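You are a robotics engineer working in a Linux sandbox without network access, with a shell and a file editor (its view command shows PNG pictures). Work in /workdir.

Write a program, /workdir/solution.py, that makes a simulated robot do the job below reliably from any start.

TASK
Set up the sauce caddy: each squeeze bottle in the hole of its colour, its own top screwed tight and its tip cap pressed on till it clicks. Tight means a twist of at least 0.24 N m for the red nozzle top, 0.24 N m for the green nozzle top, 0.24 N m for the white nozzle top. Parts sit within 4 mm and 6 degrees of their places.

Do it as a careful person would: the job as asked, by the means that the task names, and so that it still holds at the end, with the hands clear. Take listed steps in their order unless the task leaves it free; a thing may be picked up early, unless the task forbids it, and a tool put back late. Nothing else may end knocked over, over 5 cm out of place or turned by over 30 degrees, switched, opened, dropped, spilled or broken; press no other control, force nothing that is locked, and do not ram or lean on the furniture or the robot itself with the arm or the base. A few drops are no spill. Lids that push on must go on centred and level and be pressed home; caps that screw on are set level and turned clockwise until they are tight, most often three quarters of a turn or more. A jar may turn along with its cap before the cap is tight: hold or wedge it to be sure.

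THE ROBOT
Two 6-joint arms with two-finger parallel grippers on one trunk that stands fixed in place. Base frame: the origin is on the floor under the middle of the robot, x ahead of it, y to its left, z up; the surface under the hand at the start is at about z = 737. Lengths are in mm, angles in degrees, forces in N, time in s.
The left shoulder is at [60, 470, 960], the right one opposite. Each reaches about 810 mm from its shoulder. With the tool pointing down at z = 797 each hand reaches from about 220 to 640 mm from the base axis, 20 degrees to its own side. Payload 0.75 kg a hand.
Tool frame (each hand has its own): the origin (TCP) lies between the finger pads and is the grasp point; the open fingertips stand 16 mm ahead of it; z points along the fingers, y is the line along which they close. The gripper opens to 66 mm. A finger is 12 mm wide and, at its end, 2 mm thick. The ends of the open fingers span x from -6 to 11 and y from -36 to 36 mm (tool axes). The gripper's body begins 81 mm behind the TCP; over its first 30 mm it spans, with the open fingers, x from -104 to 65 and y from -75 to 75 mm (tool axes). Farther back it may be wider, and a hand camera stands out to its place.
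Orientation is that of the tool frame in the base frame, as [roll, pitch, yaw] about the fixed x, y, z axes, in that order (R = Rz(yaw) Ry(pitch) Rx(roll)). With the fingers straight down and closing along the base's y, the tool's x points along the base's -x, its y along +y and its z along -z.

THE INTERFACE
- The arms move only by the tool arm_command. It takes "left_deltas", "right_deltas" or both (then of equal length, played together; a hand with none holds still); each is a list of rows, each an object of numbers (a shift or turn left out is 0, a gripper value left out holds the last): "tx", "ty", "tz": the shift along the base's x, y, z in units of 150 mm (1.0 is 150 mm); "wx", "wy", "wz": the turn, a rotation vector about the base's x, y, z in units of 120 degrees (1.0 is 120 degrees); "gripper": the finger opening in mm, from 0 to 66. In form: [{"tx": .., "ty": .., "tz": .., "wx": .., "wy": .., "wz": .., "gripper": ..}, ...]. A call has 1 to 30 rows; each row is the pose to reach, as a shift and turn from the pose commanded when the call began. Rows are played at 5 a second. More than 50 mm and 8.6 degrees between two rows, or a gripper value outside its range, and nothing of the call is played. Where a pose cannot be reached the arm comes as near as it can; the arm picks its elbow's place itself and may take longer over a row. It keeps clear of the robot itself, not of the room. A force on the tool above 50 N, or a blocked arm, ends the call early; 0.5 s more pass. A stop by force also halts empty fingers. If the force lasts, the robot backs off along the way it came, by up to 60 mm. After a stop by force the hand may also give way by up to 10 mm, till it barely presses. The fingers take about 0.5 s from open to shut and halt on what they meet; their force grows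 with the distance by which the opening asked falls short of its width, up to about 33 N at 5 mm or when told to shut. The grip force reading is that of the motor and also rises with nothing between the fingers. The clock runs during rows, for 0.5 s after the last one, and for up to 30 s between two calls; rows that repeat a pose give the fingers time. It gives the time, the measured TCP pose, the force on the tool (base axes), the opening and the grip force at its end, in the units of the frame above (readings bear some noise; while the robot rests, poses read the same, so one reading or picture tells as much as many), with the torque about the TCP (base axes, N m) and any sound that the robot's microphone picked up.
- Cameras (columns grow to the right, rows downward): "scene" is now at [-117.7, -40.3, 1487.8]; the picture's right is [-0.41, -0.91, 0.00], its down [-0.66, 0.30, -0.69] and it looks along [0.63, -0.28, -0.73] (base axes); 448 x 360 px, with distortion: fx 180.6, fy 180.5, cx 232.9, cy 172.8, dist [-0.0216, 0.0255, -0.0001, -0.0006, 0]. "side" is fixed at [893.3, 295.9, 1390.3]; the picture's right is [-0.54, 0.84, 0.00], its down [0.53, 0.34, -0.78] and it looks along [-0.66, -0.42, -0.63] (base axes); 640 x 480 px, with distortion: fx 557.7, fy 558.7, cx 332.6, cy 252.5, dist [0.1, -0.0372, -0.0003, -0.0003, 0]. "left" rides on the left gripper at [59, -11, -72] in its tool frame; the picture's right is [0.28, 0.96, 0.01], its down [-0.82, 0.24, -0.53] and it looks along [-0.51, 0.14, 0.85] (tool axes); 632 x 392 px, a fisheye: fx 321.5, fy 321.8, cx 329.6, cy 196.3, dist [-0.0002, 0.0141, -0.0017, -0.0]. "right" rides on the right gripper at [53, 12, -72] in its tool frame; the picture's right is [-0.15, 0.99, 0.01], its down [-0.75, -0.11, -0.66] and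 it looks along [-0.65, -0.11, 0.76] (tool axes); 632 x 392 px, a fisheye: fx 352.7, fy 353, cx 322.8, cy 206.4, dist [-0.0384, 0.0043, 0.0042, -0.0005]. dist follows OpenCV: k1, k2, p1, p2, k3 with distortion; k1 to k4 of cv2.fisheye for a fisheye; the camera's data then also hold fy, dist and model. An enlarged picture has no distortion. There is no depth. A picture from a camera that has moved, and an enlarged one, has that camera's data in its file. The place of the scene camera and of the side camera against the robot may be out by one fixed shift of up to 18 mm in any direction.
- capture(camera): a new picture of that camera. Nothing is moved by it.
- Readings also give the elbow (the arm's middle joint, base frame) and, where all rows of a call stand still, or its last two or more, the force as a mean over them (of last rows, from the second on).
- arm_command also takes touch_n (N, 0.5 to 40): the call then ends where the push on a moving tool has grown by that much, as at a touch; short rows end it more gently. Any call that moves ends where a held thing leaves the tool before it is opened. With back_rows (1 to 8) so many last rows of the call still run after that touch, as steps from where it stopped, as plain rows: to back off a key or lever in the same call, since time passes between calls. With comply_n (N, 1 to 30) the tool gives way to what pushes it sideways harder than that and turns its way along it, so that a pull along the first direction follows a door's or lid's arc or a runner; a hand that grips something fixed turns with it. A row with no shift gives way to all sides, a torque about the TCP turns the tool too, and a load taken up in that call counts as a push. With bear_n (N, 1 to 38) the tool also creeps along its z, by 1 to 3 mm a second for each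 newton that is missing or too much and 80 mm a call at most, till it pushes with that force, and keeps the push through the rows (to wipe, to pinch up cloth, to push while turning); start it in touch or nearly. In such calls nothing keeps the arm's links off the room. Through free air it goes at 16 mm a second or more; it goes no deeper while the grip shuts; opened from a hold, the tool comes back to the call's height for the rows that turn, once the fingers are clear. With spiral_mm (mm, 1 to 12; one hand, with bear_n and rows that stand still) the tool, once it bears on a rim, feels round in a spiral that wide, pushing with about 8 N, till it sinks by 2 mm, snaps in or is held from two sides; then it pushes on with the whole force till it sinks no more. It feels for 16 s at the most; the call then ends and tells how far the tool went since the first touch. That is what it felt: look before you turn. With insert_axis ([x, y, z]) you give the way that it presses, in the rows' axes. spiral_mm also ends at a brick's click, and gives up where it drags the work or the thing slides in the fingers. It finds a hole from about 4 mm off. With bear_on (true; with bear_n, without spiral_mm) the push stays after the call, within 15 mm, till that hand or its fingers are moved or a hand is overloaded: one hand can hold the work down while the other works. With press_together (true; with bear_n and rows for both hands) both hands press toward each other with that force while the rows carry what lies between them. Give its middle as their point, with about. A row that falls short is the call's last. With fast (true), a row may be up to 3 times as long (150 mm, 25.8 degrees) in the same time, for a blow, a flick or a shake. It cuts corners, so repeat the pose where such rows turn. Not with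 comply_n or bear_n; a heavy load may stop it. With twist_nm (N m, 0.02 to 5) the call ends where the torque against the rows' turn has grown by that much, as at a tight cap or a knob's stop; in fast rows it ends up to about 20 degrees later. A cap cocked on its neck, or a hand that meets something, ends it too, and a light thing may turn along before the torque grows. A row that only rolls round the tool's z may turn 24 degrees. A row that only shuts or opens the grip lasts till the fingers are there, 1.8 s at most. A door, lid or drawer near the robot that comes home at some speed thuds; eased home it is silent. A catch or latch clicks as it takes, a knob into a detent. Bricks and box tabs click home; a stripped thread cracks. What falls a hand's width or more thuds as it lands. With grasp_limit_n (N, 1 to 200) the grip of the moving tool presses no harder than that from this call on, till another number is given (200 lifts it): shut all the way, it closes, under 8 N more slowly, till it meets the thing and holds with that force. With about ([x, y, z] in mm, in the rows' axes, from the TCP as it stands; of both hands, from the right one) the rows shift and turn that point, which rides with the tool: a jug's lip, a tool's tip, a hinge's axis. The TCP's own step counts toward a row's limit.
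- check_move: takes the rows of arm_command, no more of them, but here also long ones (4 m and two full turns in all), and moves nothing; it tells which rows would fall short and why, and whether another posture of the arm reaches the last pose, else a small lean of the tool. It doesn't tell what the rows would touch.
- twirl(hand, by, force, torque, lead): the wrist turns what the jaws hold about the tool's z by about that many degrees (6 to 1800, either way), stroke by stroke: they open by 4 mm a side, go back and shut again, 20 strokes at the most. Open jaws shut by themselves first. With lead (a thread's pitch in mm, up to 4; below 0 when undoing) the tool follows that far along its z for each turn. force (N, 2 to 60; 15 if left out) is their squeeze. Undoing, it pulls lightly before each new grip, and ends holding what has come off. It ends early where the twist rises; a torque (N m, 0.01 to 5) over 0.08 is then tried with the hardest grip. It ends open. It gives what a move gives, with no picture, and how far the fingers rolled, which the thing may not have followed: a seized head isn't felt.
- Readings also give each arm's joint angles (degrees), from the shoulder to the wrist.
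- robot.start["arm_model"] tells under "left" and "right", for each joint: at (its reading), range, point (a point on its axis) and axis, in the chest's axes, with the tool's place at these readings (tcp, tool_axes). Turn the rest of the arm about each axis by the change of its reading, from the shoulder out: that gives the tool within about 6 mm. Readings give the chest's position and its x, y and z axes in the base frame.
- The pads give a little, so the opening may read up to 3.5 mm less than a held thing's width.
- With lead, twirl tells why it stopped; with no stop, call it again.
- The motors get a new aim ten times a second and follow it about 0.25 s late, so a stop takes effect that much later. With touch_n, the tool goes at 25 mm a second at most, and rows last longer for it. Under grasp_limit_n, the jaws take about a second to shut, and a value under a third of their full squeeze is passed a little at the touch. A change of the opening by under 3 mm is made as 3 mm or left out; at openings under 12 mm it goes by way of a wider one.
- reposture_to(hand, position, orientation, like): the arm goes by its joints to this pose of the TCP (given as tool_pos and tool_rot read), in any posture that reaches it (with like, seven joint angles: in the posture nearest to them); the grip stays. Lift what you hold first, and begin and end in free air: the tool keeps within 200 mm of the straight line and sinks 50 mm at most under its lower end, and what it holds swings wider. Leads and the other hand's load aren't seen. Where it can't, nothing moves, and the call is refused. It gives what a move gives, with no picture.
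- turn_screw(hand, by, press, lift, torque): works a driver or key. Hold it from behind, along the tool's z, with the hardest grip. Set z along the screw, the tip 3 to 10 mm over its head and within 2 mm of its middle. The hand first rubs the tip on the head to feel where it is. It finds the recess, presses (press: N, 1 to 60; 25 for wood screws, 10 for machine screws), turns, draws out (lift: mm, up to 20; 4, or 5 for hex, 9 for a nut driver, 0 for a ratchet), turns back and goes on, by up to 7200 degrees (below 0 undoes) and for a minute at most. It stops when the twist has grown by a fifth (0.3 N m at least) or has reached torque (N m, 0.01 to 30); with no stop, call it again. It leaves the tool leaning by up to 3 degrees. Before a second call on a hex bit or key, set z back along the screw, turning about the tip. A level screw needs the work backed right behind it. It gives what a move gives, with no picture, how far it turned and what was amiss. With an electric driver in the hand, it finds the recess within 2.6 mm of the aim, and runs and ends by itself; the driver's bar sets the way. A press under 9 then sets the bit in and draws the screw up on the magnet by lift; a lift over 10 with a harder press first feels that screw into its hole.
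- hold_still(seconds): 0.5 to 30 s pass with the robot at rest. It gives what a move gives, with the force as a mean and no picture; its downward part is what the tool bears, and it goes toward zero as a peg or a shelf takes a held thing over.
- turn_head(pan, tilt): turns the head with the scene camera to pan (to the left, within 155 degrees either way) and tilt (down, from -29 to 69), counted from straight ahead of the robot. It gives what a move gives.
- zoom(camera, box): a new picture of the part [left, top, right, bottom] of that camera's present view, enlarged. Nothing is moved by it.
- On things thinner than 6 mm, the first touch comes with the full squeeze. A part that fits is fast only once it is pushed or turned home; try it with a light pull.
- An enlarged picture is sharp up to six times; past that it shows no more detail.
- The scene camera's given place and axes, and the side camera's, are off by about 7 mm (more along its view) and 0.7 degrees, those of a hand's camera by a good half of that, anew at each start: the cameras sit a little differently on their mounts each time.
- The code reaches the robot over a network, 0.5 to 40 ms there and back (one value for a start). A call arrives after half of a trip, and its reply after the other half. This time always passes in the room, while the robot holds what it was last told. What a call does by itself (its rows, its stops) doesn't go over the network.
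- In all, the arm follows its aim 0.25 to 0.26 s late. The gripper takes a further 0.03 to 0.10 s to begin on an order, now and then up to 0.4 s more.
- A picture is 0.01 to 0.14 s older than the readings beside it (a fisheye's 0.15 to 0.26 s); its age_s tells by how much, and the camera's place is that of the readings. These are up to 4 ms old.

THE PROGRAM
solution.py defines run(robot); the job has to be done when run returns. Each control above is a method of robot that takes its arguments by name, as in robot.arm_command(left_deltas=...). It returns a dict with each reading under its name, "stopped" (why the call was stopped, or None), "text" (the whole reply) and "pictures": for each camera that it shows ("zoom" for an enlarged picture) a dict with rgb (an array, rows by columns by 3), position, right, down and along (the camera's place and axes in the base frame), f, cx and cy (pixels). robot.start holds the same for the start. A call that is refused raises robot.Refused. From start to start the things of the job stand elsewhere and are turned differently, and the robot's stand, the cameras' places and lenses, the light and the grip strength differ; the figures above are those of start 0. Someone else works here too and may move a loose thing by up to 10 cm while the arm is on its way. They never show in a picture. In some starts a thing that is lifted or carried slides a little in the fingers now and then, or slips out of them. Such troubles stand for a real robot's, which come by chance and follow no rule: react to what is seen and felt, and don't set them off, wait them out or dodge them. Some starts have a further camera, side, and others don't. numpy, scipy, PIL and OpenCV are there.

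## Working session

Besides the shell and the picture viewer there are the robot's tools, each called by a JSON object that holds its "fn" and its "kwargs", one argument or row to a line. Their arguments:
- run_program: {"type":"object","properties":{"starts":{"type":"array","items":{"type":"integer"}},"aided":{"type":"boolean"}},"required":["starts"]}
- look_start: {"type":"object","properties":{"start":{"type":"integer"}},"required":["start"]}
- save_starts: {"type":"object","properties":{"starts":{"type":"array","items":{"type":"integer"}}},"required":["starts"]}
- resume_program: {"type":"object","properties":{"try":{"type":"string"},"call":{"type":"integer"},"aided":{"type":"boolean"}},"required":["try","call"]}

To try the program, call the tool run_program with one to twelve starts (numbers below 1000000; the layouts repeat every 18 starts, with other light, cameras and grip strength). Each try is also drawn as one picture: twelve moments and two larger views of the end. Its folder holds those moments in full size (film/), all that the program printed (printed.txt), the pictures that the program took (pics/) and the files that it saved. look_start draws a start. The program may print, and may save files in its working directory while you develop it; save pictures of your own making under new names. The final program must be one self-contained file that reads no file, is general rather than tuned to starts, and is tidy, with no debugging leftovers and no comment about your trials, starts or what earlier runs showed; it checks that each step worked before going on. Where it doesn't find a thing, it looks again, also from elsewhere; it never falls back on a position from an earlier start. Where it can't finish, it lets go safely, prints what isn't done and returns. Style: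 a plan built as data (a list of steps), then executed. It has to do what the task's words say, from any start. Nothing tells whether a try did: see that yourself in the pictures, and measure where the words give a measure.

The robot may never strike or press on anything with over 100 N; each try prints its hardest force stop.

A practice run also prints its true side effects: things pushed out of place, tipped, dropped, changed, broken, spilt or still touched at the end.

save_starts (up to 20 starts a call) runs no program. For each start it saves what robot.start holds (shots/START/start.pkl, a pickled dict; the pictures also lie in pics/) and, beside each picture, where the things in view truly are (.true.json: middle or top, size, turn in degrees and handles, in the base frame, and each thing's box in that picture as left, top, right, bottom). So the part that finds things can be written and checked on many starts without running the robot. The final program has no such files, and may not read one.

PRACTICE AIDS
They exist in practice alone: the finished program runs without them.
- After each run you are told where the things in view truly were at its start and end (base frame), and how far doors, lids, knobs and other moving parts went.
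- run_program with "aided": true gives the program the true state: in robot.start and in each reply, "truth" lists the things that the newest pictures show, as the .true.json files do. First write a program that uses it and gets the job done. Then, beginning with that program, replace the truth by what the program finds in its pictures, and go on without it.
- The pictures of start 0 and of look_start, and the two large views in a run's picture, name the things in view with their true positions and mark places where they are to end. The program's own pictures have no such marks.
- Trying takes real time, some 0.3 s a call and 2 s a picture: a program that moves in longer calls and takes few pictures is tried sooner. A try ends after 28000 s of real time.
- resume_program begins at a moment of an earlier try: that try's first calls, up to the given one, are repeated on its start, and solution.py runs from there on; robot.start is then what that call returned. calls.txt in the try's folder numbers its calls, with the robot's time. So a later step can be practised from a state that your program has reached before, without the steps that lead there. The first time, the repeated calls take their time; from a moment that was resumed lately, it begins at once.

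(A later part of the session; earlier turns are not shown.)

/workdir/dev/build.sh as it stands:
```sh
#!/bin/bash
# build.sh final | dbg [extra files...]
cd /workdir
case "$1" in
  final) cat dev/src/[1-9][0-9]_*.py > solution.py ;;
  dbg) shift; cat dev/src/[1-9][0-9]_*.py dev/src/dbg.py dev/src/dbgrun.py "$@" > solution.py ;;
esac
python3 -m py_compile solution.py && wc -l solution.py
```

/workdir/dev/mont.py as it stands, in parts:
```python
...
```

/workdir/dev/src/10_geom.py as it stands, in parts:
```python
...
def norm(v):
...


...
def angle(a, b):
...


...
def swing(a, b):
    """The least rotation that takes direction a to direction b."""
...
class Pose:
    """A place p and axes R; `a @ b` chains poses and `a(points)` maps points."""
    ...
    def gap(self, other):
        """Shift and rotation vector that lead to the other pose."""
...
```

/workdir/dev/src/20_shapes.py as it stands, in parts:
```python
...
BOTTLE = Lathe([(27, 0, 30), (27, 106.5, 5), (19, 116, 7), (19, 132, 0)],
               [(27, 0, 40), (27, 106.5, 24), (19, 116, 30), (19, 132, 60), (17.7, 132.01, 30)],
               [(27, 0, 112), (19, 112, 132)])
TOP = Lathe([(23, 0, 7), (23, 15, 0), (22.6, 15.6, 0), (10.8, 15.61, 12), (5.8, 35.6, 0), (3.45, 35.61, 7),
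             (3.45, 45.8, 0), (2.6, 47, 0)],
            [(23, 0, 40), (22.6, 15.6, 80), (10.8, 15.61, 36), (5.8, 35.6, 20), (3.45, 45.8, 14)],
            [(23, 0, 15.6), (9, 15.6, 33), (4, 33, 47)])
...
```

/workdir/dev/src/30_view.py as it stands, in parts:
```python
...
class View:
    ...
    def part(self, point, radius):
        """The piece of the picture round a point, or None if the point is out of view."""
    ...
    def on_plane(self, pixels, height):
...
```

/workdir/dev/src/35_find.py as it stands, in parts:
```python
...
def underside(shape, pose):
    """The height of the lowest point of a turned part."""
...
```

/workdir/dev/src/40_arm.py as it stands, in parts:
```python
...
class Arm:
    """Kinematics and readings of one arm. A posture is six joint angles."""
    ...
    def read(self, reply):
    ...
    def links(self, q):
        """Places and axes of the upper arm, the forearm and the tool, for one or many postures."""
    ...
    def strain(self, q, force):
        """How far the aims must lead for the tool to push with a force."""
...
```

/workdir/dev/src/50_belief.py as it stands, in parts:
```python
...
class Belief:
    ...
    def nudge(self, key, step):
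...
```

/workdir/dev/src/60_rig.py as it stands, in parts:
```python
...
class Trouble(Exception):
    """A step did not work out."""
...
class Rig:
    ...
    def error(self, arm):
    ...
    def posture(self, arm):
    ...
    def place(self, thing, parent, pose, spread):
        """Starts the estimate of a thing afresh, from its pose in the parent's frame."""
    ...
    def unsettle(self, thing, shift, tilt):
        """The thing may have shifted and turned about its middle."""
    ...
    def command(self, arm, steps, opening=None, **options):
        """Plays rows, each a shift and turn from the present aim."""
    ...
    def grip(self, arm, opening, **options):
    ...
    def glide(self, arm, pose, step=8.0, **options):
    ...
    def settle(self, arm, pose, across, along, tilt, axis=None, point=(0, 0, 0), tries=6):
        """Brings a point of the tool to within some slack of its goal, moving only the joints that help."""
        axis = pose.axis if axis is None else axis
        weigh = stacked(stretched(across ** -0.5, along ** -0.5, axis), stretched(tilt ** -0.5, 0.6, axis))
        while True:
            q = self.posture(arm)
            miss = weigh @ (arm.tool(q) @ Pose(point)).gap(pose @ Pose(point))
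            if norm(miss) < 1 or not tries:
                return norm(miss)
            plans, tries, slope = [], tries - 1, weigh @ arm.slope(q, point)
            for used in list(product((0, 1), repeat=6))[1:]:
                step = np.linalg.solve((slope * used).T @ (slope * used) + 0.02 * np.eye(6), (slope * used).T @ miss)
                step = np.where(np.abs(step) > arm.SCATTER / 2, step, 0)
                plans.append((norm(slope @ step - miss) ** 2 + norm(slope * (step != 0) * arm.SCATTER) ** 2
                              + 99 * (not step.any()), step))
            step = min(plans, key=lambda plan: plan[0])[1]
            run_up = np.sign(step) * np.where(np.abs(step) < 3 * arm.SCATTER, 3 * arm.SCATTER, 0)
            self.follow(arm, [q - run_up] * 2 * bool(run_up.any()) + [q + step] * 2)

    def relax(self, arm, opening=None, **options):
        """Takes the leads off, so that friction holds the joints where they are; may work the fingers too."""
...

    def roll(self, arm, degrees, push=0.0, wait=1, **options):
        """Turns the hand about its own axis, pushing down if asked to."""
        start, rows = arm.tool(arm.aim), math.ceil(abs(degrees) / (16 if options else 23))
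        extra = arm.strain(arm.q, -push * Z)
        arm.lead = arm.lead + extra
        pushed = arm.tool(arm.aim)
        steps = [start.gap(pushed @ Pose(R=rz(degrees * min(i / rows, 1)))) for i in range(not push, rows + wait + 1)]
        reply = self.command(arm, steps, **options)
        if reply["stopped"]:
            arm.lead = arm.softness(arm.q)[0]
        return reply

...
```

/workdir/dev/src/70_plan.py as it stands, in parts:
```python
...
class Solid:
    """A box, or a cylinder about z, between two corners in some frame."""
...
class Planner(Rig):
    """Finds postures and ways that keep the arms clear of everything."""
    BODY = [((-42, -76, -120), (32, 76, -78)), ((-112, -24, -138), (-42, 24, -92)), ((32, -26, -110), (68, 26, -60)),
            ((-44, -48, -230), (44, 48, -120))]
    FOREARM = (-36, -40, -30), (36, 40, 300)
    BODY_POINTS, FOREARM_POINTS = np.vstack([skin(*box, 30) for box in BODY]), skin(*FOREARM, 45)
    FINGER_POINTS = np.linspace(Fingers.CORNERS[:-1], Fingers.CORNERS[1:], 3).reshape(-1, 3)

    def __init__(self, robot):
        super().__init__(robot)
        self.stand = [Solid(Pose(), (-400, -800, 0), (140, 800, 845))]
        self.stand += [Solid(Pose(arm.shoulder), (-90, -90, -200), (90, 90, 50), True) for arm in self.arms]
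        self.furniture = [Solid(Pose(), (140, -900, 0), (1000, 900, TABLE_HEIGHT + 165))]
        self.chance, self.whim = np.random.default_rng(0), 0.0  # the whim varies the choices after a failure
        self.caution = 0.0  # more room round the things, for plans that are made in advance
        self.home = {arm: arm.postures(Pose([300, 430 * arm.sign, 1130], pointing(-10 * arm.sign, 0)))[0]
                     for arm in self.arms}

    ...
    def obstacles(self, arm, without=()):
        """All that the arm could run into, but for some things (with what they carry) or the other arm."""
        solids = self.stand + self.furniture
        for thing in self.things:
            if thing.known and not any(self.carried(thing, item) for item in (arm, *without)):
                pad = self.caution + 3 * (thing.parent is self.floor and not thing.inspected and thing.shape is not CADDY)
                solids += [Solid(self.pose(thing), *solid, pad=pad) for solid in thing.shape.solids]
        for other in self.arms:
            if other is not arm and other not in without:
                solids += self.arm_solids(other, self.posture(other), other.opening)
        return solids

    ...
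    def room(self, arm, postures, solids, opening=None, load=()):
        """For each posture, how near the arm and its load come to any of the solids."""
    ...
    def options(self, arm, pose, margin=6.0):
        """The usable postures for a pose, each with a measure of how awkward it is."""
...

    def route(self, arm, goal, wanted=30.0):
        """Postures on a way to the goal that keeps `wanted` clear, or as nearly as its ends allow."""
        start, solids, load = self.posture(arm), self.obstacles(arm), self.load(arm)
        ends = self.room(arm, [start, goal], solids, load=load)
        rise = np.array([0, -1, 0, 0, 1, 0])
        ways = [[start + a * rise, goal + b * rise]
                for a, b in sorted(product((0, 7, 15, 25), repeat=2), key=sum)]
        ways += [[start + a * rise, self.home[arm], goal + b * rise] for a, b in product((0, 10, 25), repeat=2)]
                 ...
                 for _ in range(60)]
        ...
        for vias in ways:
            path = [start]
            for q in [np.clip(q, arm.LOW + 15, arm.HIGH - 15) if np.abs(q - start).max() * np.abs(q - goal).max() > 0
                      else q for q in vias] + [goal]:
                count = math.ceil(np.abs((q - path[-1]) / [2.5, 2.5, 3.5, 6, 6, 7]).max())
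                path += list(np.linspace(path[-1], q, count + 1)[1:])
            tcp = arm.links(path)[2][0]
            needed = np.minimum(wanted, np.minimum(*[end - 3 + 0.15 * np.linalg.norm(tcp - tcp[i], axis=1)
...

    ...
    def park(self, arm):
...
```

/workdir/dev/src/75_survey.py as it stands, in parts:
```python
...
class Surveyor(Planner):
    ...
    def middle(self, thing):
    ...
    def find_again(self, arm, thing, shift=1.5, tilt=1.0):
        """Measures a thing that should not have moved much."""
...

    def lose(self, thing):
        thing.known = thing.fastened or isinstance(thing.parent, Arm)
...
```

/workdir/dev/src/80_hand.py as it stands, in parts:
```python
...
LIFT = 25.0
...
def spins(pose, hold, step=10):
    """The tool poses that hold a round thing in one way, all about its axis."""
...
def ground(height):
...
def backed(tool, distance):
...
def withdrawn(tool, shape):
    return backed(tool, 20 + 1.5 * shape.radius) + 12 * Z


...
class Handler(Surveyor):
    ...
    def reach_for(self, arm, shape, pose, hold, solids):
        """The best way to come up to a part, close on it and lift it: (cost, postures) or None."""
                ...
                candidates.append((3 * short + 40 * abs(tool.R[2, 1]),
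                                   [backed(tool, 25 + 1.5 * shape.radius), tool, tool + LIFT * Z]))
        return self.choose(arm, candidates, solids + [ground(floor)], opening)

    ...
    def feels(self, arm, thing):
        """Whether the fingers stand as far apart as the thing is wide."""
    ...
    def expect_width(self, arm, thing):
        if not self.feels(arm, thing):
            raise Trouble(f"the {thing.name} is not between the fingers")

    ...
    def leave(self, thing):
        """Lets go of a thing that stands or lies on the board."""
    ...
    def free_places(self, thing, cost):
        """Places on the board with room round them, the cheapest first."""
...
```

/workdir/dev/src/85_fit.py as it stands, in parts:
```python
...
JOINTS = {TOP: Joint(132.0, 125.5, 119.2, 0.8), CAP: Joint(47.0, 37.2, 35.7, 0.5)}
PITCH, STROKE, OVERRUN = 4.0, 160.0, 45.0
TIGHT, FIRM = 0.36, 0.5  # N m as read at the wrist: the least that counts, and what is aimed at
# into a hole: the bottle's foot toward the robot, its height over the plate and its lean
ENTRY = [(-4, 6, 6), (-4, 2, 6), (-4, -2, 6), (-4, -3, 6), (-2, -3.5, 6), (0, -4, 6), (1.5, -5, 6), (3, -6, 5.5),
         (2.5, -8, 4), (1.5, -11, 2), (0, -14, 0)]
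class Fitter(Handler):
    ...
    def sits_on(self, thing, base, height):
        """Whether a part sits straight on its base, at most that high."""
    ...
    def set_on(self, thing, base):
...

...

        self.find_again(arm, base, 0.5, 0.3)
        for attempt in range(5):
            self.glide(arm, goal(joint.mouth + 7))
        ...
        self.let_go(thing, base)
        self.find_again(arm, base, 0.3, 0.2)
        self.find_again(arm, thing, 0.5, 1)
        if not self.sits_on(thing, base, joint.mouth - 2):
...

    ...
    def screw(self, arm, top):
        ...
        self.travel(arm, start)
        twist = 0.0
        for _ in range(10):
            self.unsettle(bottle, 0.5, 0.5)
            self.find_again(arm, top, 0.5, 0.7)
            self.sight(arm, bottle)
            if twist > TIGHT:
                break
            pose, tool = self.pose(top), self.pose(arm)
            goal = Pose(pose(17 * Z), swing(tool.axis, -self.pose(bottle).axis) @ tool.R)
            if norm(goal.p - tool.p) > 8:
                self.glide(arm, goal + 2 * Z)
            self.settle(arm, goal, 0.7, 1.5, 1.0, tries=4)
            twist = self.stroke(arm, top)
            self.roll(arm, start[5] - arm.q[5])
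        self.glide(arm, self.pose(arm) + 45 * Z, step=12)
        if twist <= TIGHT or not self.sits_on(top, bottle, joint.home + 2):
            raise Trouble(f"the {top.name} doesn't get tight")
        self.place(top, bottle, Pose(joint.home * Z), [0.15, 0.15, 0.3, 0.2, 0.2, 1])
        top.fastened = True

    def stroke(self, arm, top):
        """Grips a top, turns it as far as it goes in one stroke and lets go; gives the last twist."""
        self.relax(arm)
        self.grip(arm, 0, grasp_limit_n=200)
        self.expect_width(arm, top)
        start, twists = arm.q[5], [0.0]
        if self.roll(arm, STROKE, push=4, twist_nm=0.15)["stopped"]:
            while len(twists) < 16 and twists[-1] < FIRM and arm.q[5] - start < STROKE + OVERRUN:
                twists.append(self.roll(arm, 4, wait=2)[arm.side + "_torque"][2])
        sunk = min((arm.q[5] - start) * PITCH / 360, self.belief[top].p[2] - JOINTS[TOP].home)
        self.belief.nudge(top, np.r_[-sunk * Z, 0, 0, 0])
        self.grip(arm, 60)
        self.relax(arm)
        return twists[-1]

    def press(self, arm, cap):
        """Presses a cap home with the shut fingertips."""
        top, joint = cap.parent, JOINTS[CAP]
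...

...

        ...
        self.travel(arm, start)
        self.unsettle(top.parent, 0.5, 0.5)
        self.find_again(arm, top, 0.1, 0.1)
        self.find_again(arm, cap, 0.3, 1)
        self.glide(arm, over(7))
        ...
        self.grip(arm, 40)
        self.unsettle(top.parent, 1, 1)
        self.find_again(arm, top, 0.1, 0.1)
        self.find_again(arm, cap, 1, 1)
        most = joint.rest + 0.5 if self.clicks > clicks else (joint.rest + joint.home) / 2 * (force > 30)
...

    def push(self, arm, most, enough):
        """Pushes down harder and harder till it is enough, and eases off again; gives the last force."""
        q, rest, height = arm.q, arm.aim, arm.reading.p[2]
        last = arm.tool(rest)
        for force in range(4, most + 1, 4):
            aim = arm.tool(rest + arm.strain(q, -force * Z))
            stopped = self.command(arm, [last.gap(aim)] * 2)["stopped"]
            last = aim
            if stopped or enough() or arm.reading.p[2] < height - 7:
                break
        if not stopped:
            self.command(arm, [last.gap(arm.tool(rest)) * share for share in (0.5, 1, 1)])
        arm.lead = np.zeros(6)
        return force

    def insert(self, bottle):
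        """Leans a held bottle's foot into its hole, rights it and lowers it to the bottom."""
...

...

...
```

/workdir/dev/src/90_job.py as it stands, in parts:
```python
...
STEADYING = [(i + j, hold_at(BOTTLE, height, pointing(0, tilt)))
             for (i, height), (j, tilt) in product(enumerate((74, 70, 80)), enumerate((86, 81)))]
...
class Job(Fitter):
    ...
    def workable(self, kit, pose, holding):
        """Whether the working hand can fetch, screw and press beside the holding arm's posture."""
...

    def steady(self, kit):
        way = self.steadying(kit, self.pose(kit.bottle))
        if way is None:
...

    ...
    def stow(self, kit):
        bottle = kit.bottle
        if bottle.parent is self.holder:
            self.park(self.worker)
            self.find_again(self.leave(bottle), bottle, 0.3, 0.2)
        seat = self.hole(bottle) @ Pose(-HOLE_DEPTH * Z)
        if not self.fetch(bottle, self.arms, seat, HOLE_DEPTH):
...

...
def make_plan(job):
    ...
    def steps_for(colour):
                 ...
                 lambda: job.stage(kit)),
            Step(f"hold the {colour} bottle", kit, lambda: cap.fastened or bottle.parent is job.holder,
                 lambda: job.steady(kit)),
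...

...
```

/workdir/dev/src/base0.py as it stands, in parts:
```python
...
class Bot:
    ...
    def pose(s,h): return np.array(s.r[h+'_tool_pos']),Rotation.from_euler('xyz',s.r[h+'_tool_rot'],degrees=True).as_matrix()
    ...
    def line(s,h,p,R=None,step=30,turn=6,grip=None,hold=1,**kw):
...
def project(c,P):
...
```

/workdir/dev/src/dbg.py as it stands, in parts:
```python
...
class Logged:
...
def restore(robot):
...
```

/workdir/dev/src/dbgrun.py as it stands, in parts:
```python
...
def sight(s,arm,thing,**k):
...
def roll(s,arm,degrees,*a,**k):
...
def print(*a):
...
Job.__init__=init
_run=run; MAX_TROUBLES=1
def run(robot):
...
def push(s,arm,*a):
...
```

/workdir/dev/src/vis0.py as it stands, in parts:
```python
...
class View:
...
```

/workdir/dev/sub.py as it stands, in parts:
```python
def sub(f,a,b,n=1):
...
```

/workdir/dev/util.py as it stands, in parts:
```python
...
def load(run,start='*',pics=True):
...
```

View /workdir/dev/o_0_side.png

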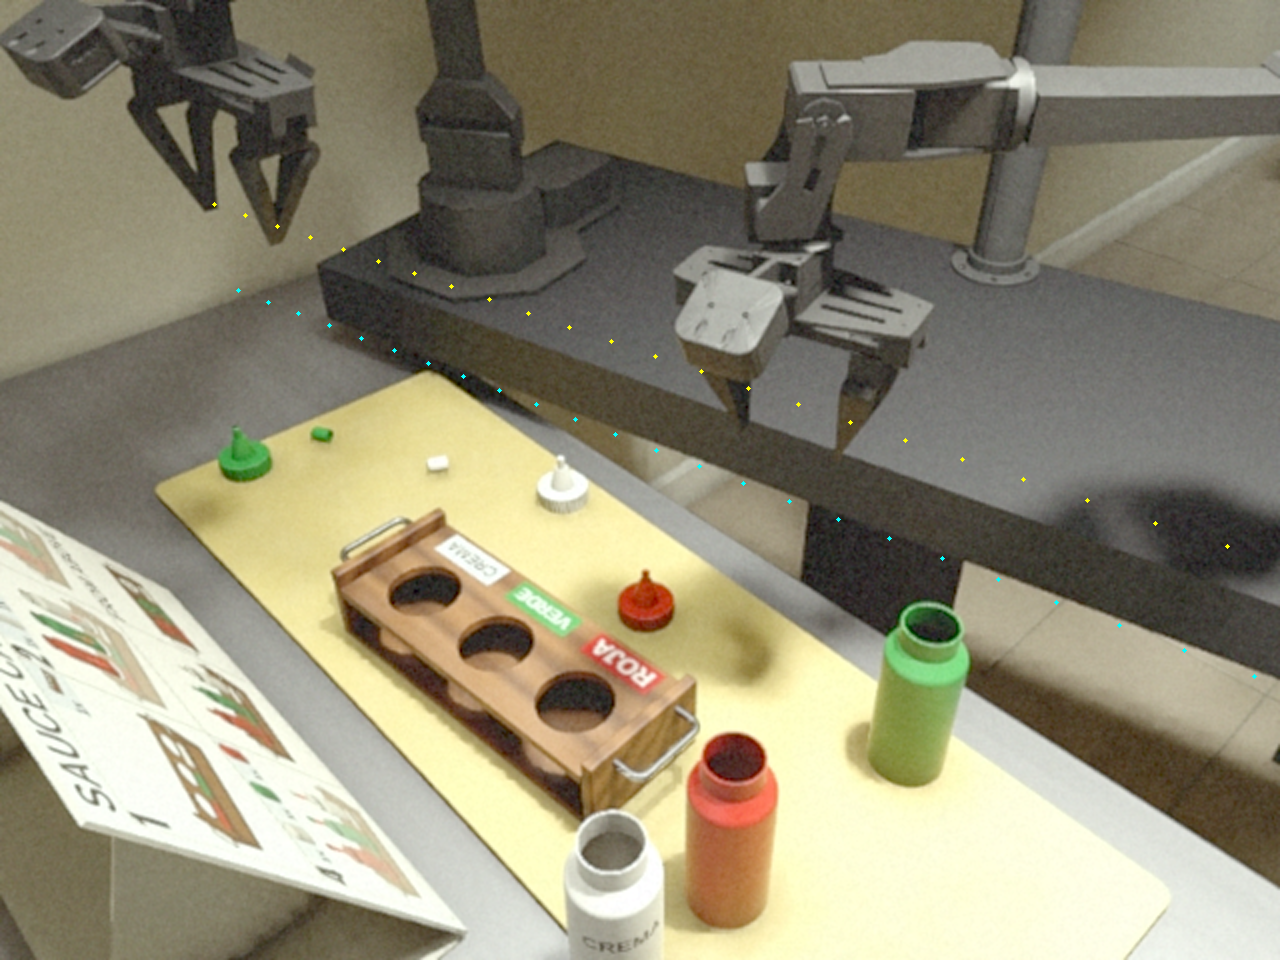

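```bash
cd /workdir; cat > dev/t_stand2.py <<'EOF'
import sys,glob,pickle
for _f in sorted(glob.glob('/workdir/dev/src/[1-9][0-9]_*.py')): exec(open(_f).read())
np.set_printoptions(precision=1,suppress=True)
st=pickle.load(open(f'/workdir/shots/0/start.pkl','rb')); v=View(st['pictures']['side'])
for px in ((319,266),(740,425),(1279,615),(560,142)): print(v.on_plane(np.array(px)/2,833))
for px in ((327,317),):
    for z in (783,773,763): print(v.on_plane(np.array(px)/2,z))
print(v.on_plane(np.array((995,263))/2,835))
# overlay of the arm model
k=2; im=cv2.resize(np.ascontiguousarray((255*(v.rgb[...,::-1]/255.)**.55).astype(np.uint8)),None,fx=k,fy=k,interpolation=cv2.INTER_CUBIC)
a=Arm('left',st); _,fore,tool=(Pose(*l) for l in a.links(a.q))
def box(P,lo,hi,c):
    C=np.array(list(product(*zip(lo,hi))))
    for i in range(8):
        for j in range(i):
            if (C[i]!=C[j]).sum()==1: cv2.line(im,*[tuple((v.project(P(C[n]))*k).astype(int)) for n in(i,j)],c,1)
for b in Planner.BODY: box(tool,*b,(0,255,255))
box(fore,*Planner.FOREARM,(255,255,0))
cv2.imwrite('/workdir/dev/m.png',im[:500,560:])
EOF
python3 dev/t_stand2.py
```

```text
[ 166.6 -612.   833. ]
[179.8 -85.3 833. ]
[180.9 344.6 833. ]
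[-257.5 -609.5  833. ]
[ 181.7 -598.6  783. ]
[ 169.9 -613.3  773. ]
[ 158.2 -628.   763. ]
[-227.7   -5.2  835. ]
```

View /workdir/dev/m.png

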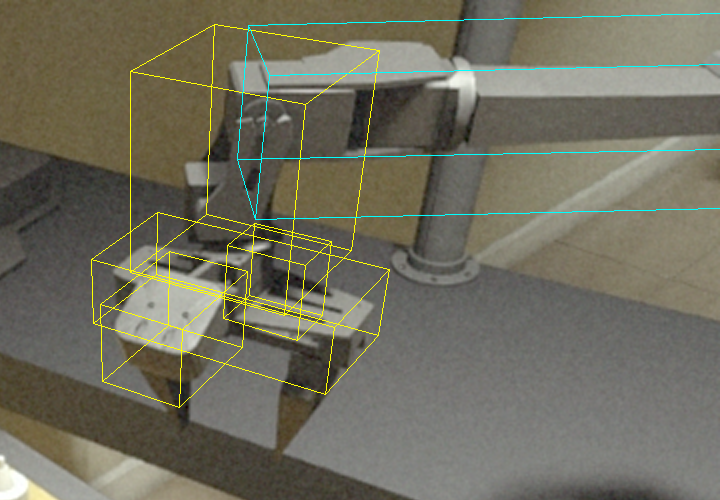

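```bash
cd /workdir; awk '/== #86 /{f=1} /== #135 /{f=0} f' runs/026_start10/log.txt | cut -c1-160 | grep -v "roll 4 got"; tail -4 dev/mock_a.txt; cat dev/mock_b.txt
```

```text
== #86 t165 hold the green bottle
checkpoint 86
  #86 t165 take green bottle left c14 q[-65.  55.  89. -31. -54.  18.] tilt 86
  #88 arm_command None ["left hand out of reach, approached as far as the arm can: row 23 (row 23: the arm can't take that pose from this posture; short by 12.0
  #89 arm_command None ["left hand out of reach, approached as far as the arm can: row 11 (row 11: the arm would meet the robot's body; short by 17.0 mm and 2.0
  #91 t178 travel -> left [-69.  49. 105. -33. -63.  14.]
    v040 #92 left green bottle ok 0.83 n119 s1.0 moved [ 1.7 -0.6 -1.   0.2  0.1  0.1] d142 0.2s
        err [-1.2 -0.6  1.9] tilt 0/0.1
    settle left (1.0, 1.2, 1.5) [ 1.8 -3.2  6.2] -> [1.  1.1 0.4 0.8 0.5 0.3] in 6 miss 1.7
  #101 t192 take -> width 50.7
    v041 #102 left green bottle ok 0.83 n72 s1.3 moved [-2.2 -0.5 -1.4 -0.2 -0.1 -1.6] d78 0.2s
        err [-2.2 -1.1  1. ] tilt 0/0.2
  #102 t192 check_hold -> green bottle slid 2.7 mid [10.4 -0.3 -0.8] ax [-1.   -0.   -0.06] w50.7
== #102 t192 set the green top on
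checkpoint 102
  #102 t192 take green top right c28 q[ 22.  47.  73.  -0.  59. -78.] tilt 0
  #104 t201 travel -> right [ 22.  41.  72.  -0.  67. -78.]
    v042 #105 right green top ok 0.76 n202 s0.8 moved [ 1.   0.5  0.9 -0.2 -0.5 -3.6] d136 0.2s
        err [-2.  -1.   2.9] tilt 0/0.5
    settle right (1.0, 1.2, 1.5) [ 0.3 -2.9 -2.5] -> [-0.4  0.  -0.8 -0.   0.2 -0. ] in 4 miss 0.8
  #112 t213 take -> width 44.5
    v043 #114 right green top ok 0.67 n178 s0.6 moved [ 1.1  0.1 -0.2 -0.  -0.   3.1] d87 0.2s
        err [-3.2 -1.5  2.2] tilt 0/0.7
  #114 t214 check_hold -> green top slid 1.2 mid [ 3.4 -0.  -3.2] ax [-0. -0. -1.] w44.5
  #115 t219 travel -> right [ 50.  37.  60.  -0.  83. -75.]
    v044 #116 right green top ok 0.64 n180 s0.3 moved [ 0.1 -0.2  0.2  0.2  0.1  3.2] d87 0.2s
        err [-1.1 -1.3  3.1] tilt 1/0.2
  #116 t219 check_hold -> green top slid 0.5 mid [ 3.7  0.  -3.4] ax [ 0. -0. -1.] w44.5
    v045 #117 right green bottle ok 0.76 n108 s0.9 moved [ 1.2  0.6  0.7  0.4 -0.2  0.1] d190 0.2s
        err [-1.5 -0.4  0.9] tilt 0/0.2
    v046 #119 right green top ok 0.63 n180 s0.0 moved [-0.  -0.   0.   0.   0.   3.2] d87 0.3s
        err [-1.5 -0.9  2.1] tilt 0/0.1
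  #119 t222 check_hold -> green top slid 0.1 mid [ 3.7  0.1 -3.4] ax [ 0. -0. -1.] w44.5
    v047 #120 right green bottle ok 0.75 n70 s0.8 moved [-0.   0.4 -0.7  0.   0.   0. ] d175 0.2s
        err [-1.6 -0.3  0.5] tilt 0/0.2
    settle right (0.8, 1.5, 1.5) [-1.2  0.6 -5.6] -> [ 0.4  0.1 -0.7 -0.5 -0.  -0.2] in 8 miss 0.8
  #129 t236 trace short by [-0.6  0.1 -2.1 -0.1  0.3 -0.1] F [7.8, 9.1, 15.0] 
    v048 #130 right green top ok 0.65 n179 s0.1 moved [-0.   0.  -0.  -0.  -0.1 -3.1] d87 0.3s
        err [-2.2 -0.6  2.6] tilt 0/0.5
  #130 t236 check_hold -> green top slid 0.1 mid [ 3.7  0.1 -3.4] ax [ 0. -0. -1.] w44.5
  #130 t236 sits_on -> True green top [ -0.6   0.1 126.6] lean 0.3 (<129.0)
  #130 t236 sits_on -> False green top [ -0.6   0.1 126.6] lean 0.3 (<126.5)
  #131 t237 let_go green top at [ -0.6   0.2 126.5] lean 0.1 q[ 50.  38.  64.  -2.  76. -74.]
    v049 #134 right green bottle ok 0.81 n61 s1.4 moved [ 0.3  0.5 -2.  -0.   0.1 -3.8] d223 0.2s
        err [-1.4 -0.4  0.2] tilt 0/0.3
    v050 #135 right green top ok 0.79 n202 s0.6 moved [ 0.3  0.1  0.8 -0.3 -0.   0. ] d140 0.3s
        err [-1.4 -1.3  3.2] tilt 0/0.3
  #135 t241 sits_on -> True green top [ -0.7   0.  127.5] lean 0.3 (<130.0)
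13  cpu 48s robot 715s calls 356 | shift white top | all three bottles stand in the caddy, closed and capped
15  cpu 56s robot 765s calls 373 | shift green top | all three bottles stand in the caddy, closed and capped
14  cpu 128s robot 801s calls 399 | shift red top | shift white cap | shift white top | all three bottles stand in the caddy, closed and capped
16  cpu 86s robot 800s calls 392 | shift green top | shift red cap | all three bottles stand in the caddy, closed and cappedcat: dev/mock_b.txt: No such file or directory
```

```bash
cd /workdir; python3 dev/mont.py dev/m.png 4 400 runs/026_start10/v0{45,47,49,50,51,52,59,60}.jpg
```

```text
(no output)
```

View /workdir/dev/m.png

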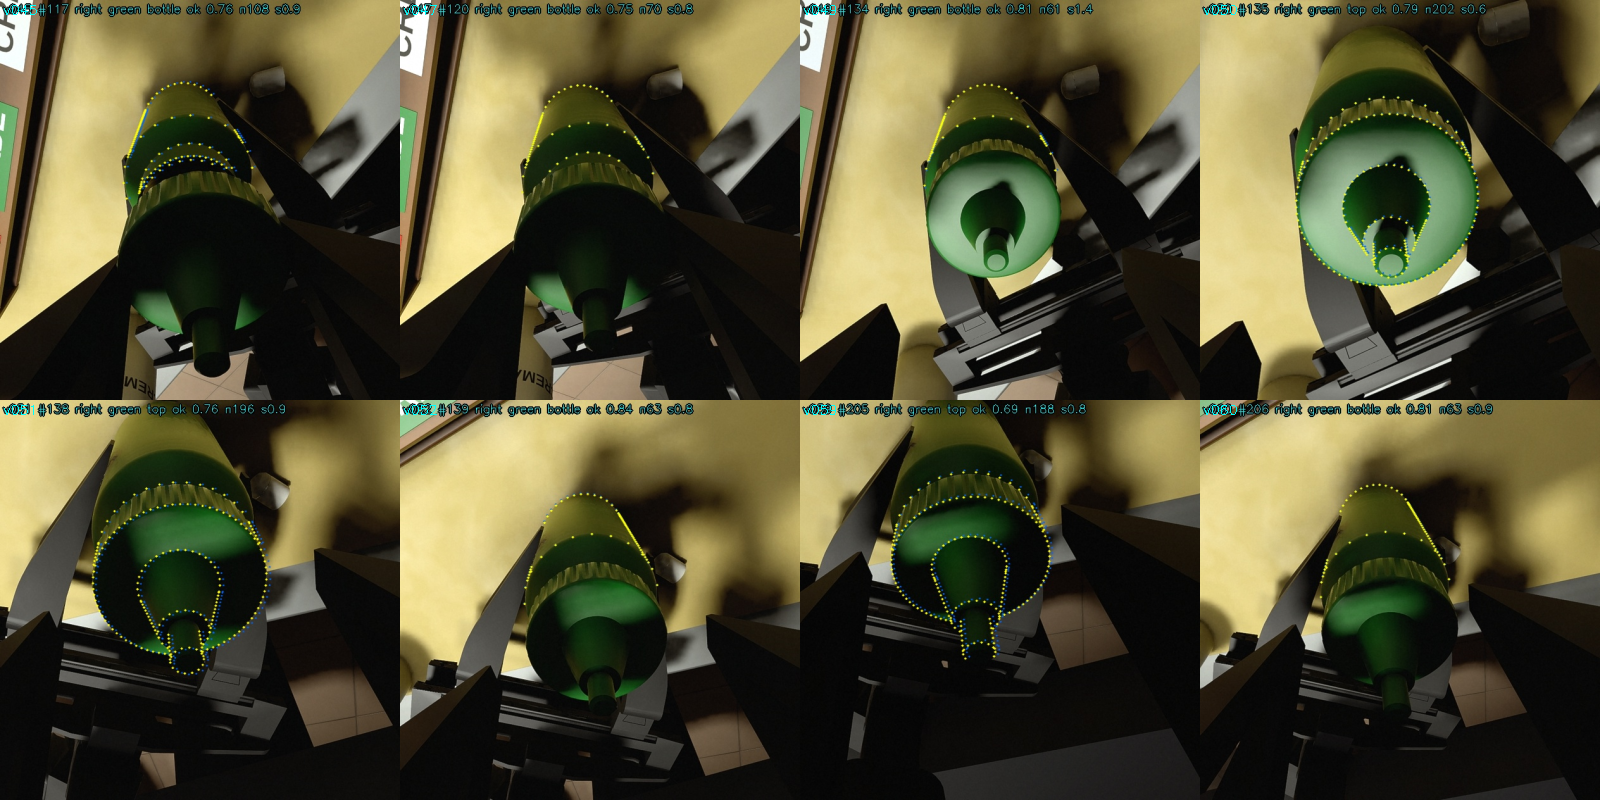

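```bash
cd /workdir; pkill -f mockall; pkill -f mock.py; sleep 1; pkill -f mockall; pkill xargs; pkill -f mock.py; cat dev/sub.py; cat dev/replay.py; cat > dev/ck.py <<'EOF'
"""exec this after setting CKFILE: gives job (no robot)"""
import glob,pickle,os,types
os.chdir('/tmp')
for _f in sorted(glob.glob('/workdir/dev/src/[1-9][0-9]_*.py'))+['/workdir/dev/src/dbg.py',CKFILE]: exec(compile(open(_f).read(),_f,'exec'))
Logged.rec=lambda *a:None
job,=restore(types.SimpleNamespace(start={},Refused=Exception))
np.set_printoptions(precision=1,suppress=True,linewidth=200)
EOF
cat > dev/t1.py <<'EOF'
CKFILE='/workdir/runs/026_start10/ck_409.txt'; exec(open('/workdir/dev/ck.py').read())
kit=job.kits['red']; pose=job.pose(kit.bottle); print(pose.p,angle(pose.axis,Z))
for t in job.things: print(t.name,job.middle(t),t.inspected)
for c in (0,3.5):
  job.caution=c
  solids = job.obstacles(job.holder, [kit.bottle, job.worker])
  for cost,hold in STEADYING:
    w=job.reach_for(job.holder,BOTTLE,pose,hold,solids); print(c,cost,w and (w[0],w[1][1],job.workable(kit,pose,w[1][1])))
EOF
python3 dev/t1.py
```

```text
def sub(f,a,b,n=1):
    p='/workdir/dev/src/'+f; s=open(p).read(); assert a in s,(f,a); open(p,'w').write(s.replace(a,b,n))
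"""python3 dev/replay.py RUN START : replays a run's replies into the present solution.py (in /tmp/replay) while the calls agree in name"""
import sys,os,glob,pickle,cv2
d=glob.glob(f'/workdir/runs/{int(sys.argv[1]):03d}_start{sys.argv[2]}')[0]; src=open('/workdir/solution.py').read()
os.makedirs('/tmp/replay',exist_ok=True); os.chdir('/tmp/replay'); [os.remove(f) for f in glob.glob('*')]
fh=open(d+'/log.pkl','rb')
def nxt(name):
    try: n,kw,r=pickle.load(fh)
    except EOFError: print('end of log at',name); os._exit(0)
    if n!=name: print('diverged',n,name); os._exit(0)
    for p in r.get('pictures',{}).values(): p['rgb']=cv2.imdecode(p['rgb'],1)[...,::-1].copy()
    return r
class R:
    class Refused(Exception): pass
    def __init__(s): s.start=nxt('start')
    def __getattr__(s,n): return lambda **kw: nxt(n)
G={'__name__':'sol'}; exec(compile(src,'solution.py','exec'),G); G['run'](R())
[401.7 -65.3 749.4] 0.02804935828700217
caddy [544.5 -32.8 800.8] False
red bottle [401.7 -65.2 815.4] False
green bottle [552.5 -33.4 822. ] False
white bottle [384.3 124.4 814.4] False
red top [ 301.7 -307.5  772.9] True
green top [553.2 -32.  899.9] True
white top [ 465.7 -368.   772.6] True
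red cap [ 501.2 -438.8  757.3] True
green cap [553.4 -31.6 920.7] True
white cap [ 364.4 -115.4  756. ] False
0 0 None
0 1 (np.float64(17.808279554650873), array([-60.8,  50.8,  94.7, -14.6, -47.3,   8.3]), False)
0 1 None
0 2 None
0 2 None
0 3 (np.float64(17.843718889350182), array([-60.8,  49.9,  95.1, -14.7, -46.7,   8.5]), False)
3.5 0 None
3.5 1 None
3.5 1 None
3.5 2 None
3.5 2 None
3.5 3 None
```

```bash
cd /workdir; ls runs/027_start10/ck*; cat > dev/t1.py <<'EOF'
CKFILE='/workdir/runs/027_start10/ck_336.txt'; exec(open('/workdir/dev/ck.py').read())
kit=job.kits['red']; pose=job.pose(kit.bottle); print(pose.p,angle(pose.axis,Z))
pts=job.free_places(kit.bottle, job.work_cost)[:16]; p=min(pts,key=lambda p:norm(p-pose.p)); print(p)
for P in pose,Pose(p,job.board.R):
 for c in (0,3.5):
  job.caution=c
  solids = job.obstacles(job.holder, [kit.bottle, job.worker])
  for cost,hold in STEADYING[:2]:
    w=job.reach_for(job.holder,BOTTLE,P,hold,solids); print(c,cost,w and (w[0],w[1][1],job.workable(kit,P,w[1][1])))
    if c==0 and cost==0:
      for tool in spins(P,hold):
        for q,a in job.options(job.holder,tool):
            rs=[job.room(job.holder,q,[s],66)[0] for s in solids+[ground(underside(BOTTLE,P))]]; print('    ',q,np.argmin(rs),len(rs),min(rs))
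EOF
python3 dev/t1.py
```

```text
runs/027_start10/ck_240.txt
runs/027_start10/ck_268.txt
runs/027_start10/ck_309.txt
runs/027_start10/ck_315.txt
runs/027_start10/ck_336.txt
[401.8 -66.8 750.2] 0.10126711907458294
[401.9 -66.4 750.6]
0 0 None
     [-42.2  61.8  72.5  69.2 -64.6 -42. ] 22 37 -22.82176369501111
     [-44.7  58.   81.7  55.4 -59.6 -32.2] 22 37 -15.983970362901252
     [-48.   55.4  88.3  39.5 -56.2 -22.1] 22 37 -14.472048837691183
     [-52.   53.8  92.5  22.4 -54.3 -12.2] 22 37 -22.670603912173647
     [-56.4  53.1  94.3   4.5 -53.6  -2.4] 22 37 1.364380169461299
     [-60.9  53.3  93.7 -13.5 -53.8   7.4] 36 37 14.772223835741556
     [-65.2  54.5  90.7 -31.1 -55.1  17.2] 36 37 14.774659941934942
     [-68.8  56.6  85.3 -47.7 -57.7  27.3] 36 37 14.780754997128156
     [-71.7  59.8  77.4 -62.6 -62.   37.2] 36 37 14.77503964646462
0 1 None
3.5 0 None
3.5 1 None
0 0 (np.float64(18.02608746102396), array([-65.1,  54.3,  90.8, -31.1, -55. ,  17.1]), True)
     [-42.1  61.8  72.5  69.2 -64.7 -42.2] 22 37 -23.23204791560522
     [-44.6  57.9  81.7  55.4 -59.7 -32.4] 22 37 -16.503821400521034
     [-47.9  55.3  88.4  39.6 -56.2 -22.4] 22 37 -14.657078187945872
     [-51.9  53.7  92.6  22.5 -54.3 -12.4] 22 37 -23.041569182957847
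     [-56.3  53.   94.4   4.6 -53.5  -2.6] 22 37 0.7493696211370526
     [-60.8  53.2  93.8 -13.4 -53.7   7.1] 36 37 14.842385744117678
     [-65.1  54.3  90.8 -31.1 -55.   17.1] 36 37 14.870455976788321
     [-68.8  56.4  85.4 -47.7 -57.6  27.1] 36 37 14.89984145392475
     [-71.7  59.6  77.6 -62.6 -61.8  37.1] 36 37 14.929649312676588
0 1 None
3.5 0 (np.float64(18.02608746102396), array([-65.1,  54.3,  90.8, -31.1, -55. ,  17.1]), True)
3.5 1 None
```

```bash
cd /workdir; cat > dev/p1.py <<'EOF'
exec(open('/workdir/dev/sub.py').read())
# stand, arm boxes, singular crossing
sub('70_plan.py','''            ((-44, -48, -230), (44, 48, -120))]
    FOREARM = (-36, -40, -30), (36, 40, 300)''','''            ((-36, -38, -224), (36, 38, -120))]
    FOREARM = (-30, -34, -30), (30, 34, 300)
    STAND = [((-260, -620, 0), (186, 620, 838), False), ((-270, -40, 830), (-190, 40, 1500), True),
             ((-30, 380, 830), (150, 560, 1010), True), ((-30, -560, 830), (150, -380, 1010), True)]''')
sub('70_plan.py','''        self.stand = [Solid(Pose(), (-400, -800, 0), (140, 800, 845))]
        self.stand += [Solid(Pose(arm.shoulder), (-90, -90, -200), (90, 90, 50), True) for arm in self.arms]
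''','')
sub('70_plan.py','''        solids = self.stand + self.furniture
''','''        solids = [Solid(Pose(), *solid, pad=self.caution) for solid in self.STAND] + self.furniture
''')
sub('70_plan.py','''            path = [start]
            for q in [np.clip(q, arm.LOW + 15, arm.HIGH - 15) if np.abs(q - start).max() * np.abs(q - goal).max() > 0
                      else q for q in vias] + [goal]:
                count = math.ceil(np.abs((q - path[-1]) / [2.5, 2.5, 3.5, 6, 6, 7]).max())
                path += list(np.linspace(path[-1], q, count + 1)[1:])
''','''            path = [start]
            for q in [*np.clip(vias, low, high), goal]:
                path += self.sweep(arm, path[-1], q)
''')
sub('70_plan.py','''        rise = np.array([0, -1, 0, 0, 1, 0])
''','''        low, high = np.min([start, goal, arm.LOW + 15], 0), np.max([start, goal, arm.HIGH - 15], 0)
        rise = np.array([0, -1, 0, 0, 1, 0])
''')
sub('70_plan.py','''    def route(self, arm, goal, wanted=30.0):''','''    def sweep(self, arm, start, goal):
        """Postures from one to another. The wrist passes its straight position only with the forearm unrolled."""
        stops, path = [start, goal], []
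        if start[4] * goal[4] < 0:
            for pitch in np.clip([start[4], goal[4]], -16, 16):
                q = start + (goal - start) * (pitch - start[4]) / (goal[4] - start[4])
                stops.insert(-1, q + (q[3] - self.error(arm)[3]) * np.array([0, 0, 0, -1, 0, 1]))
        for a, b in zip(stops, stops[1:]):
            path += list(np.linspace(a, b, math.ceil(np.abs((b - a) / [2.5, 2.5, 3.5, 6, 6, 7]).max()) + 1)[1:])
        return path

    def route(self, arm, goal, wanted=30.0):''')
# approach
sub('80_hand.py','''    return backed(tool, 20 + 1.5 * shape.radius) + 12 * Z''','''    return backed(tool, 18 + 1.2 * shape.radius) + 12 * Z''')
sub('80_hand.py','''[backed(tool, 25 + 1.5 * shape.radius), tool, tool + LIFT * Z]''','''[withdrawn(tool, shape), tool, tool + LIFT * Z]''')
# settle
sub('60_rig.py','''        """Brings a point of the tool to within some slack of its goal, moving only the joints that help."""''','''        """Brings a point of the tool to within some slack of its goal, moving only the joints that help.

        The slack grows with each try, and has doubled after `tries`."""''')
sub('60_rig.py','''        while True:
            q = self.posture(arm)
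            miss = weigh''','''        for done in range(2 * tries + 1):
            q = self.posture(arm)
            miss = weigh''')
sub('60_rig.py','''            if norm(miss) < 1 or not tries:
                return norm(miss)
            plans, tries, slope = [], tries - 1, weigh @ arm.slope(q, point)''','''            if norm(miss) < 1 + (done / tries) ** 3 or done == 2 * tries:
                return norm(miss)
            plans, slope = [], weigh @ arm.slope(q, point)''')
# screw
sub('85_fit.py','''TIGHT, FIRM = 0.36, 0.5  # N m as read at the wrist: the least that counts, and what is aimed at''','''SNUG, TIGHT, FIRM = 0.12, 0.36, 0.5  # N m as read at the wrist: the first drag, the least that counts, the aim''')
s=open('/workdir/dev/src/85_fit.py').read()
a=s.index('        twist = 0.0\n        for _ in range(10):'); b=s.index('    def press(self')
s=s[:a]+'''        twist = 0.0
        for _ in range(10):
            self.unsettle(top, [0.1, 0.1, 0.7], 0.3)
            self.find_whole(arm, top, 0.7)
            if twist > TIGHT or angle(self.pose(top).axis, Z) > 2 * UPRIGHT:
                break
            pose, tool = self.pose(top), self.pose(arm)
            goal = Pose(pose(18 * Z), swing(tool.axis, -self.pose(bottle).axis) @ tool.R)
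            if norm(goal.p - tool.p) > 8:
                self.glide(arm, goal + Z)
            self.settle(arm, goal, 0.9, 2.5, 1.0, tries=5)
            twist = self.stroke(arm, top)
            self.roll(arm, start[5] - arm.q[5])
        self.glide(arm, self.pose(arm) + 45 * Z, step=12)
        if twist <= TIGHT or not self.sits_on(top, bottle, joint.home + BLUR):
            raise Trouble(f"the {top.name} doesn't get tight")
        self.place(top, bottle, Pose(joint.home * Z), [0.15, 0.15, 1, 0.2, 0.2, 1])
        top.fastened = True

    def stroke(self, arm, top):
        """Grips a top, turns it by one stroke and lets go; gives the last twist. The last turn is made by feel."""
        self.relax(arm)
        self.grip(arm, 0, grasp_limit_n=200)
        self.expect_width(arm, top)
        start, height = arm.q[5], self.belief[top].p[2] - JOINTS[TOP].home
        reply = self.roll(arm, np.clip((height - BLUR) * 360 / PITCH, 4, STROKE), push=4, twist_nm=0.25)
        for _ in range(32):
            twist = reply[arm.side + "_torque"][2]
            if twist > FIRM or arm.q[5] - start > STROKE + (OVERRUN if twist > SNUG else -10):
                break
            reply = self.roll(arm, np.interp(twist, [SNUG, 2 * SNUG], [5, 2.5], left=12))
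        self.belief.nudge(top, np.r_[-min((arm.q[5] - start) * PITCH / 360, height) * Z, 0, 0, 0])
        self.grip(arm, 60)
        self.relax(arm)
        return twist

'''+s[b:]
open('/workdir/dev/src/85_fit.py','w').write(s)
sub('85_fit.py','''PITCH, STROKE, OVERRUN = 4.0, 160.0, 45.0
''','''PITCH, STROKE, OVERRUN = 4.0, 160.0, 45.0
BLUR = 3.5  # how far the height of a top on its bottle may be misjudged
UPRIGHT = 3.0  # the most that a bottle may lean while it is worked on
''')
sub('60_rig.py','''    def roll(self, arm, degrees, push=0.0, wait=1, **options):''','''    def roll(self, arm, degrees, push=0.0, **options):''')
sub('60_rig.py','''range(not push, rows + wait + 1)]''','''range(not push, rows + 3)]''')
sub('75_survey.py','''    def lose(self, thing):''','''    def find_whole(self, arm, part, slack):
        """Measures a bottle, which may have shifted and leant, by one of its parts."""
        bottle = self.kits[part.colour].bottle
        for factor in 1, 5:
            self.unsettle(bottle, factor * slack, factor * slack)
            self.unsettle(part, 0.3 * (factor - 1), factor - 1)
            if self.sight(arm, part):
                return
        self.lose(part)

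    def lose(self, thing):''')
sub('85_fit.py','''        self.find_again(arm, base, 0.5, 0.3)
''','''        self.find_whole(arm, base, 0.5)
''')
sub('85_fit.py','''        self.find_again(arm, base, 0.3, 0.2)
''','''        self.find_whole(arm, base, 0.3)
''')
sub('85_fit.py','''        self.unsettle(top.parent, 0.5, 0.5)
        self.find_again(arm, top, 0.1, 0.1)
''','''        self.find_whole(arm, top, 0.5)
''')
sub('85_fit.py','''        self.unsettle(top.parent, 1, 1)
        self.find_again(arm, top, 0.1, 0.1)
''','''        self.find_whole(arm, top, 1)
''')
# push
s=open('/workdir/dev/src/85_fit.py').read()
a=s.index('    def push(self'); b=s.index('    def insert(self')
s=s[:a]+'''    def push(self, arm, most, enough):
        """Pushes down harder and harder till it is enough, and eases off again; gives the last force."""
        q, rest, height = arm.q, arm.aim, arm.reading.p[2]
        last, felt = arm.tool(rest), [0.0]
        for force in range(6, most + 22, 3):
            aim = arm.tool(rest + arm.strain(q, -force * Z))
            reply = self.command(arm, [last.gap(aim)] * 2)
            last, felt = aim, [felt[-1], reply[arm.side + "_force"][2]]
            if reply["stopped"] or enough() or np.mean(felt) > most or arm.reading.p[2] < height - 8:
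                break
        if not reply["stopped"]:
            self.command(arm, [last.gap(arm.tool(rest)) * share for share in (0.5, 1, 1)])
        arm.lead = np.zeros(6)
        return np.mean(felt)

'''+s[b:]
open('/workdir/dev/src/85_fit.py','w').write(s)
# holding
sub('90_job.py','''    def steady(self, kit):
''','''    def steadied(self, kit):
        return kit.bottle.parent is self.holder and angle(self.pose(kit.bottle).axis, Z) < UPRIGHT

    def release(self, bottle):
        if bottle.parent is self.holder:
            self.park(self.worker)
            self.find_again(self.leave(bottle), bottle, 0.3, 0.2)

    def steady(self, kit):
        self.release(kit.bottle)
''')
sub('90_job.py','''        if bottle.parent is self.holder:
            self.park(self.worker)
            self.find_again(self.leave(bottle), bottle, 0.3, 0.2)
        seat =''','''        self.release(bottle)
        seat =''')
sub('90_job.py','''cap.fastened or bottle.parent is job.holder''','''cap.fastened or job.steadied(kit)''')
sub('80_hand.py','''        if not self.feels(arm, thing):
            self.hand_over''','''        if arm.opening < 4:
            self.hand_over''')
sub('dbgrun.py','MAX_TROUBLES=1','MAX_TROUBLES=3')
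EOF
python3 dev/p1.py; dev/build.sh dbg; (dev/mockall.sh > dev/mock_a.txt 2>&1) > /dev/null 2>&1 &
```

```text
2223 solution.py
```

{"fn": "run_program", "kwargs": {
  "starts": [11],
  "aided": true
}}

```text
start 11: the program ran to its end; ended at 276 s after 134 calls; force stops 0; side effects: none; picture: runs/028_start11/film.png
truly, at the start (base frame, mm): wooden sauce caddy middle [562.0, -38.0, 779.0], turned -96.0 degrees; red squeeze bottle middle [374.0, 87.0, 812.0], turned 147.0 degrees; green squeeze bottle middle [406.0, 160.0, 812.0], turned 125.0 degrees; white squeeze bottle middle [477.0, 296.0, 812.0], turned 144.0 degrees; red nozzle top middle [334.0, -162.0, 770.0], turned 139.0 degrees; red tip cap middle [548.0, -398.0, 753.0], turned 22.0 degrees; green nozzle top middle [404.0, -304.0, 770.0], turned 176.0 degrees; green tip cap middle [464.0, -294.0, 753.0], turned 162.0 degrees; white nozzle top middle [373.0, -6.0, 770.0], turned -129.0 degrees; white tip cap middle [383.0, -395.0, 753.0], turned 56.0 degrees; yellow drying board middle [476.0, -43.0, 741.0], turned -95.0 degrees
truly, at the end (base frame, mm): wooden sauce caddy middle [562.0, -38.0, 779.0], turned -96.0 degrees; red squeeze bottle middle [374.0, 87.0, 812.0], turned 147.0 degrees; green squeeze bottle middle [406.0, 160.0, 812.0], turned 125.0 degrees; white squeeze bottle middle [477.0, 296.0, 812.0], turned 144.0 degrees; red nozzle top middle [563.0, -292.0, 770.0], turned 126.0 degrees; red tip cap middle [549.0, -399.0, 753.0], turned -68.0 degrees; green nozzle top middle [445.0, -348.0, 770.0], turned 169.0 degrees; green tip cap middle [465.0, -293.0, 753.0], turned 73.0 degrees; white nozzle top middle [464.0, -417.0, 770.0], turned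 -163.0 degrees; white tip cap middle [384.0, -395.0, 753.0], turned -33.0 degrees
#44 t90 trouble: neither hand can get at the green cap
#123 t253 trouble: neither hand can get at the green cap
#134 t275 trouble: neither hand can get at the green cap
gave up
```

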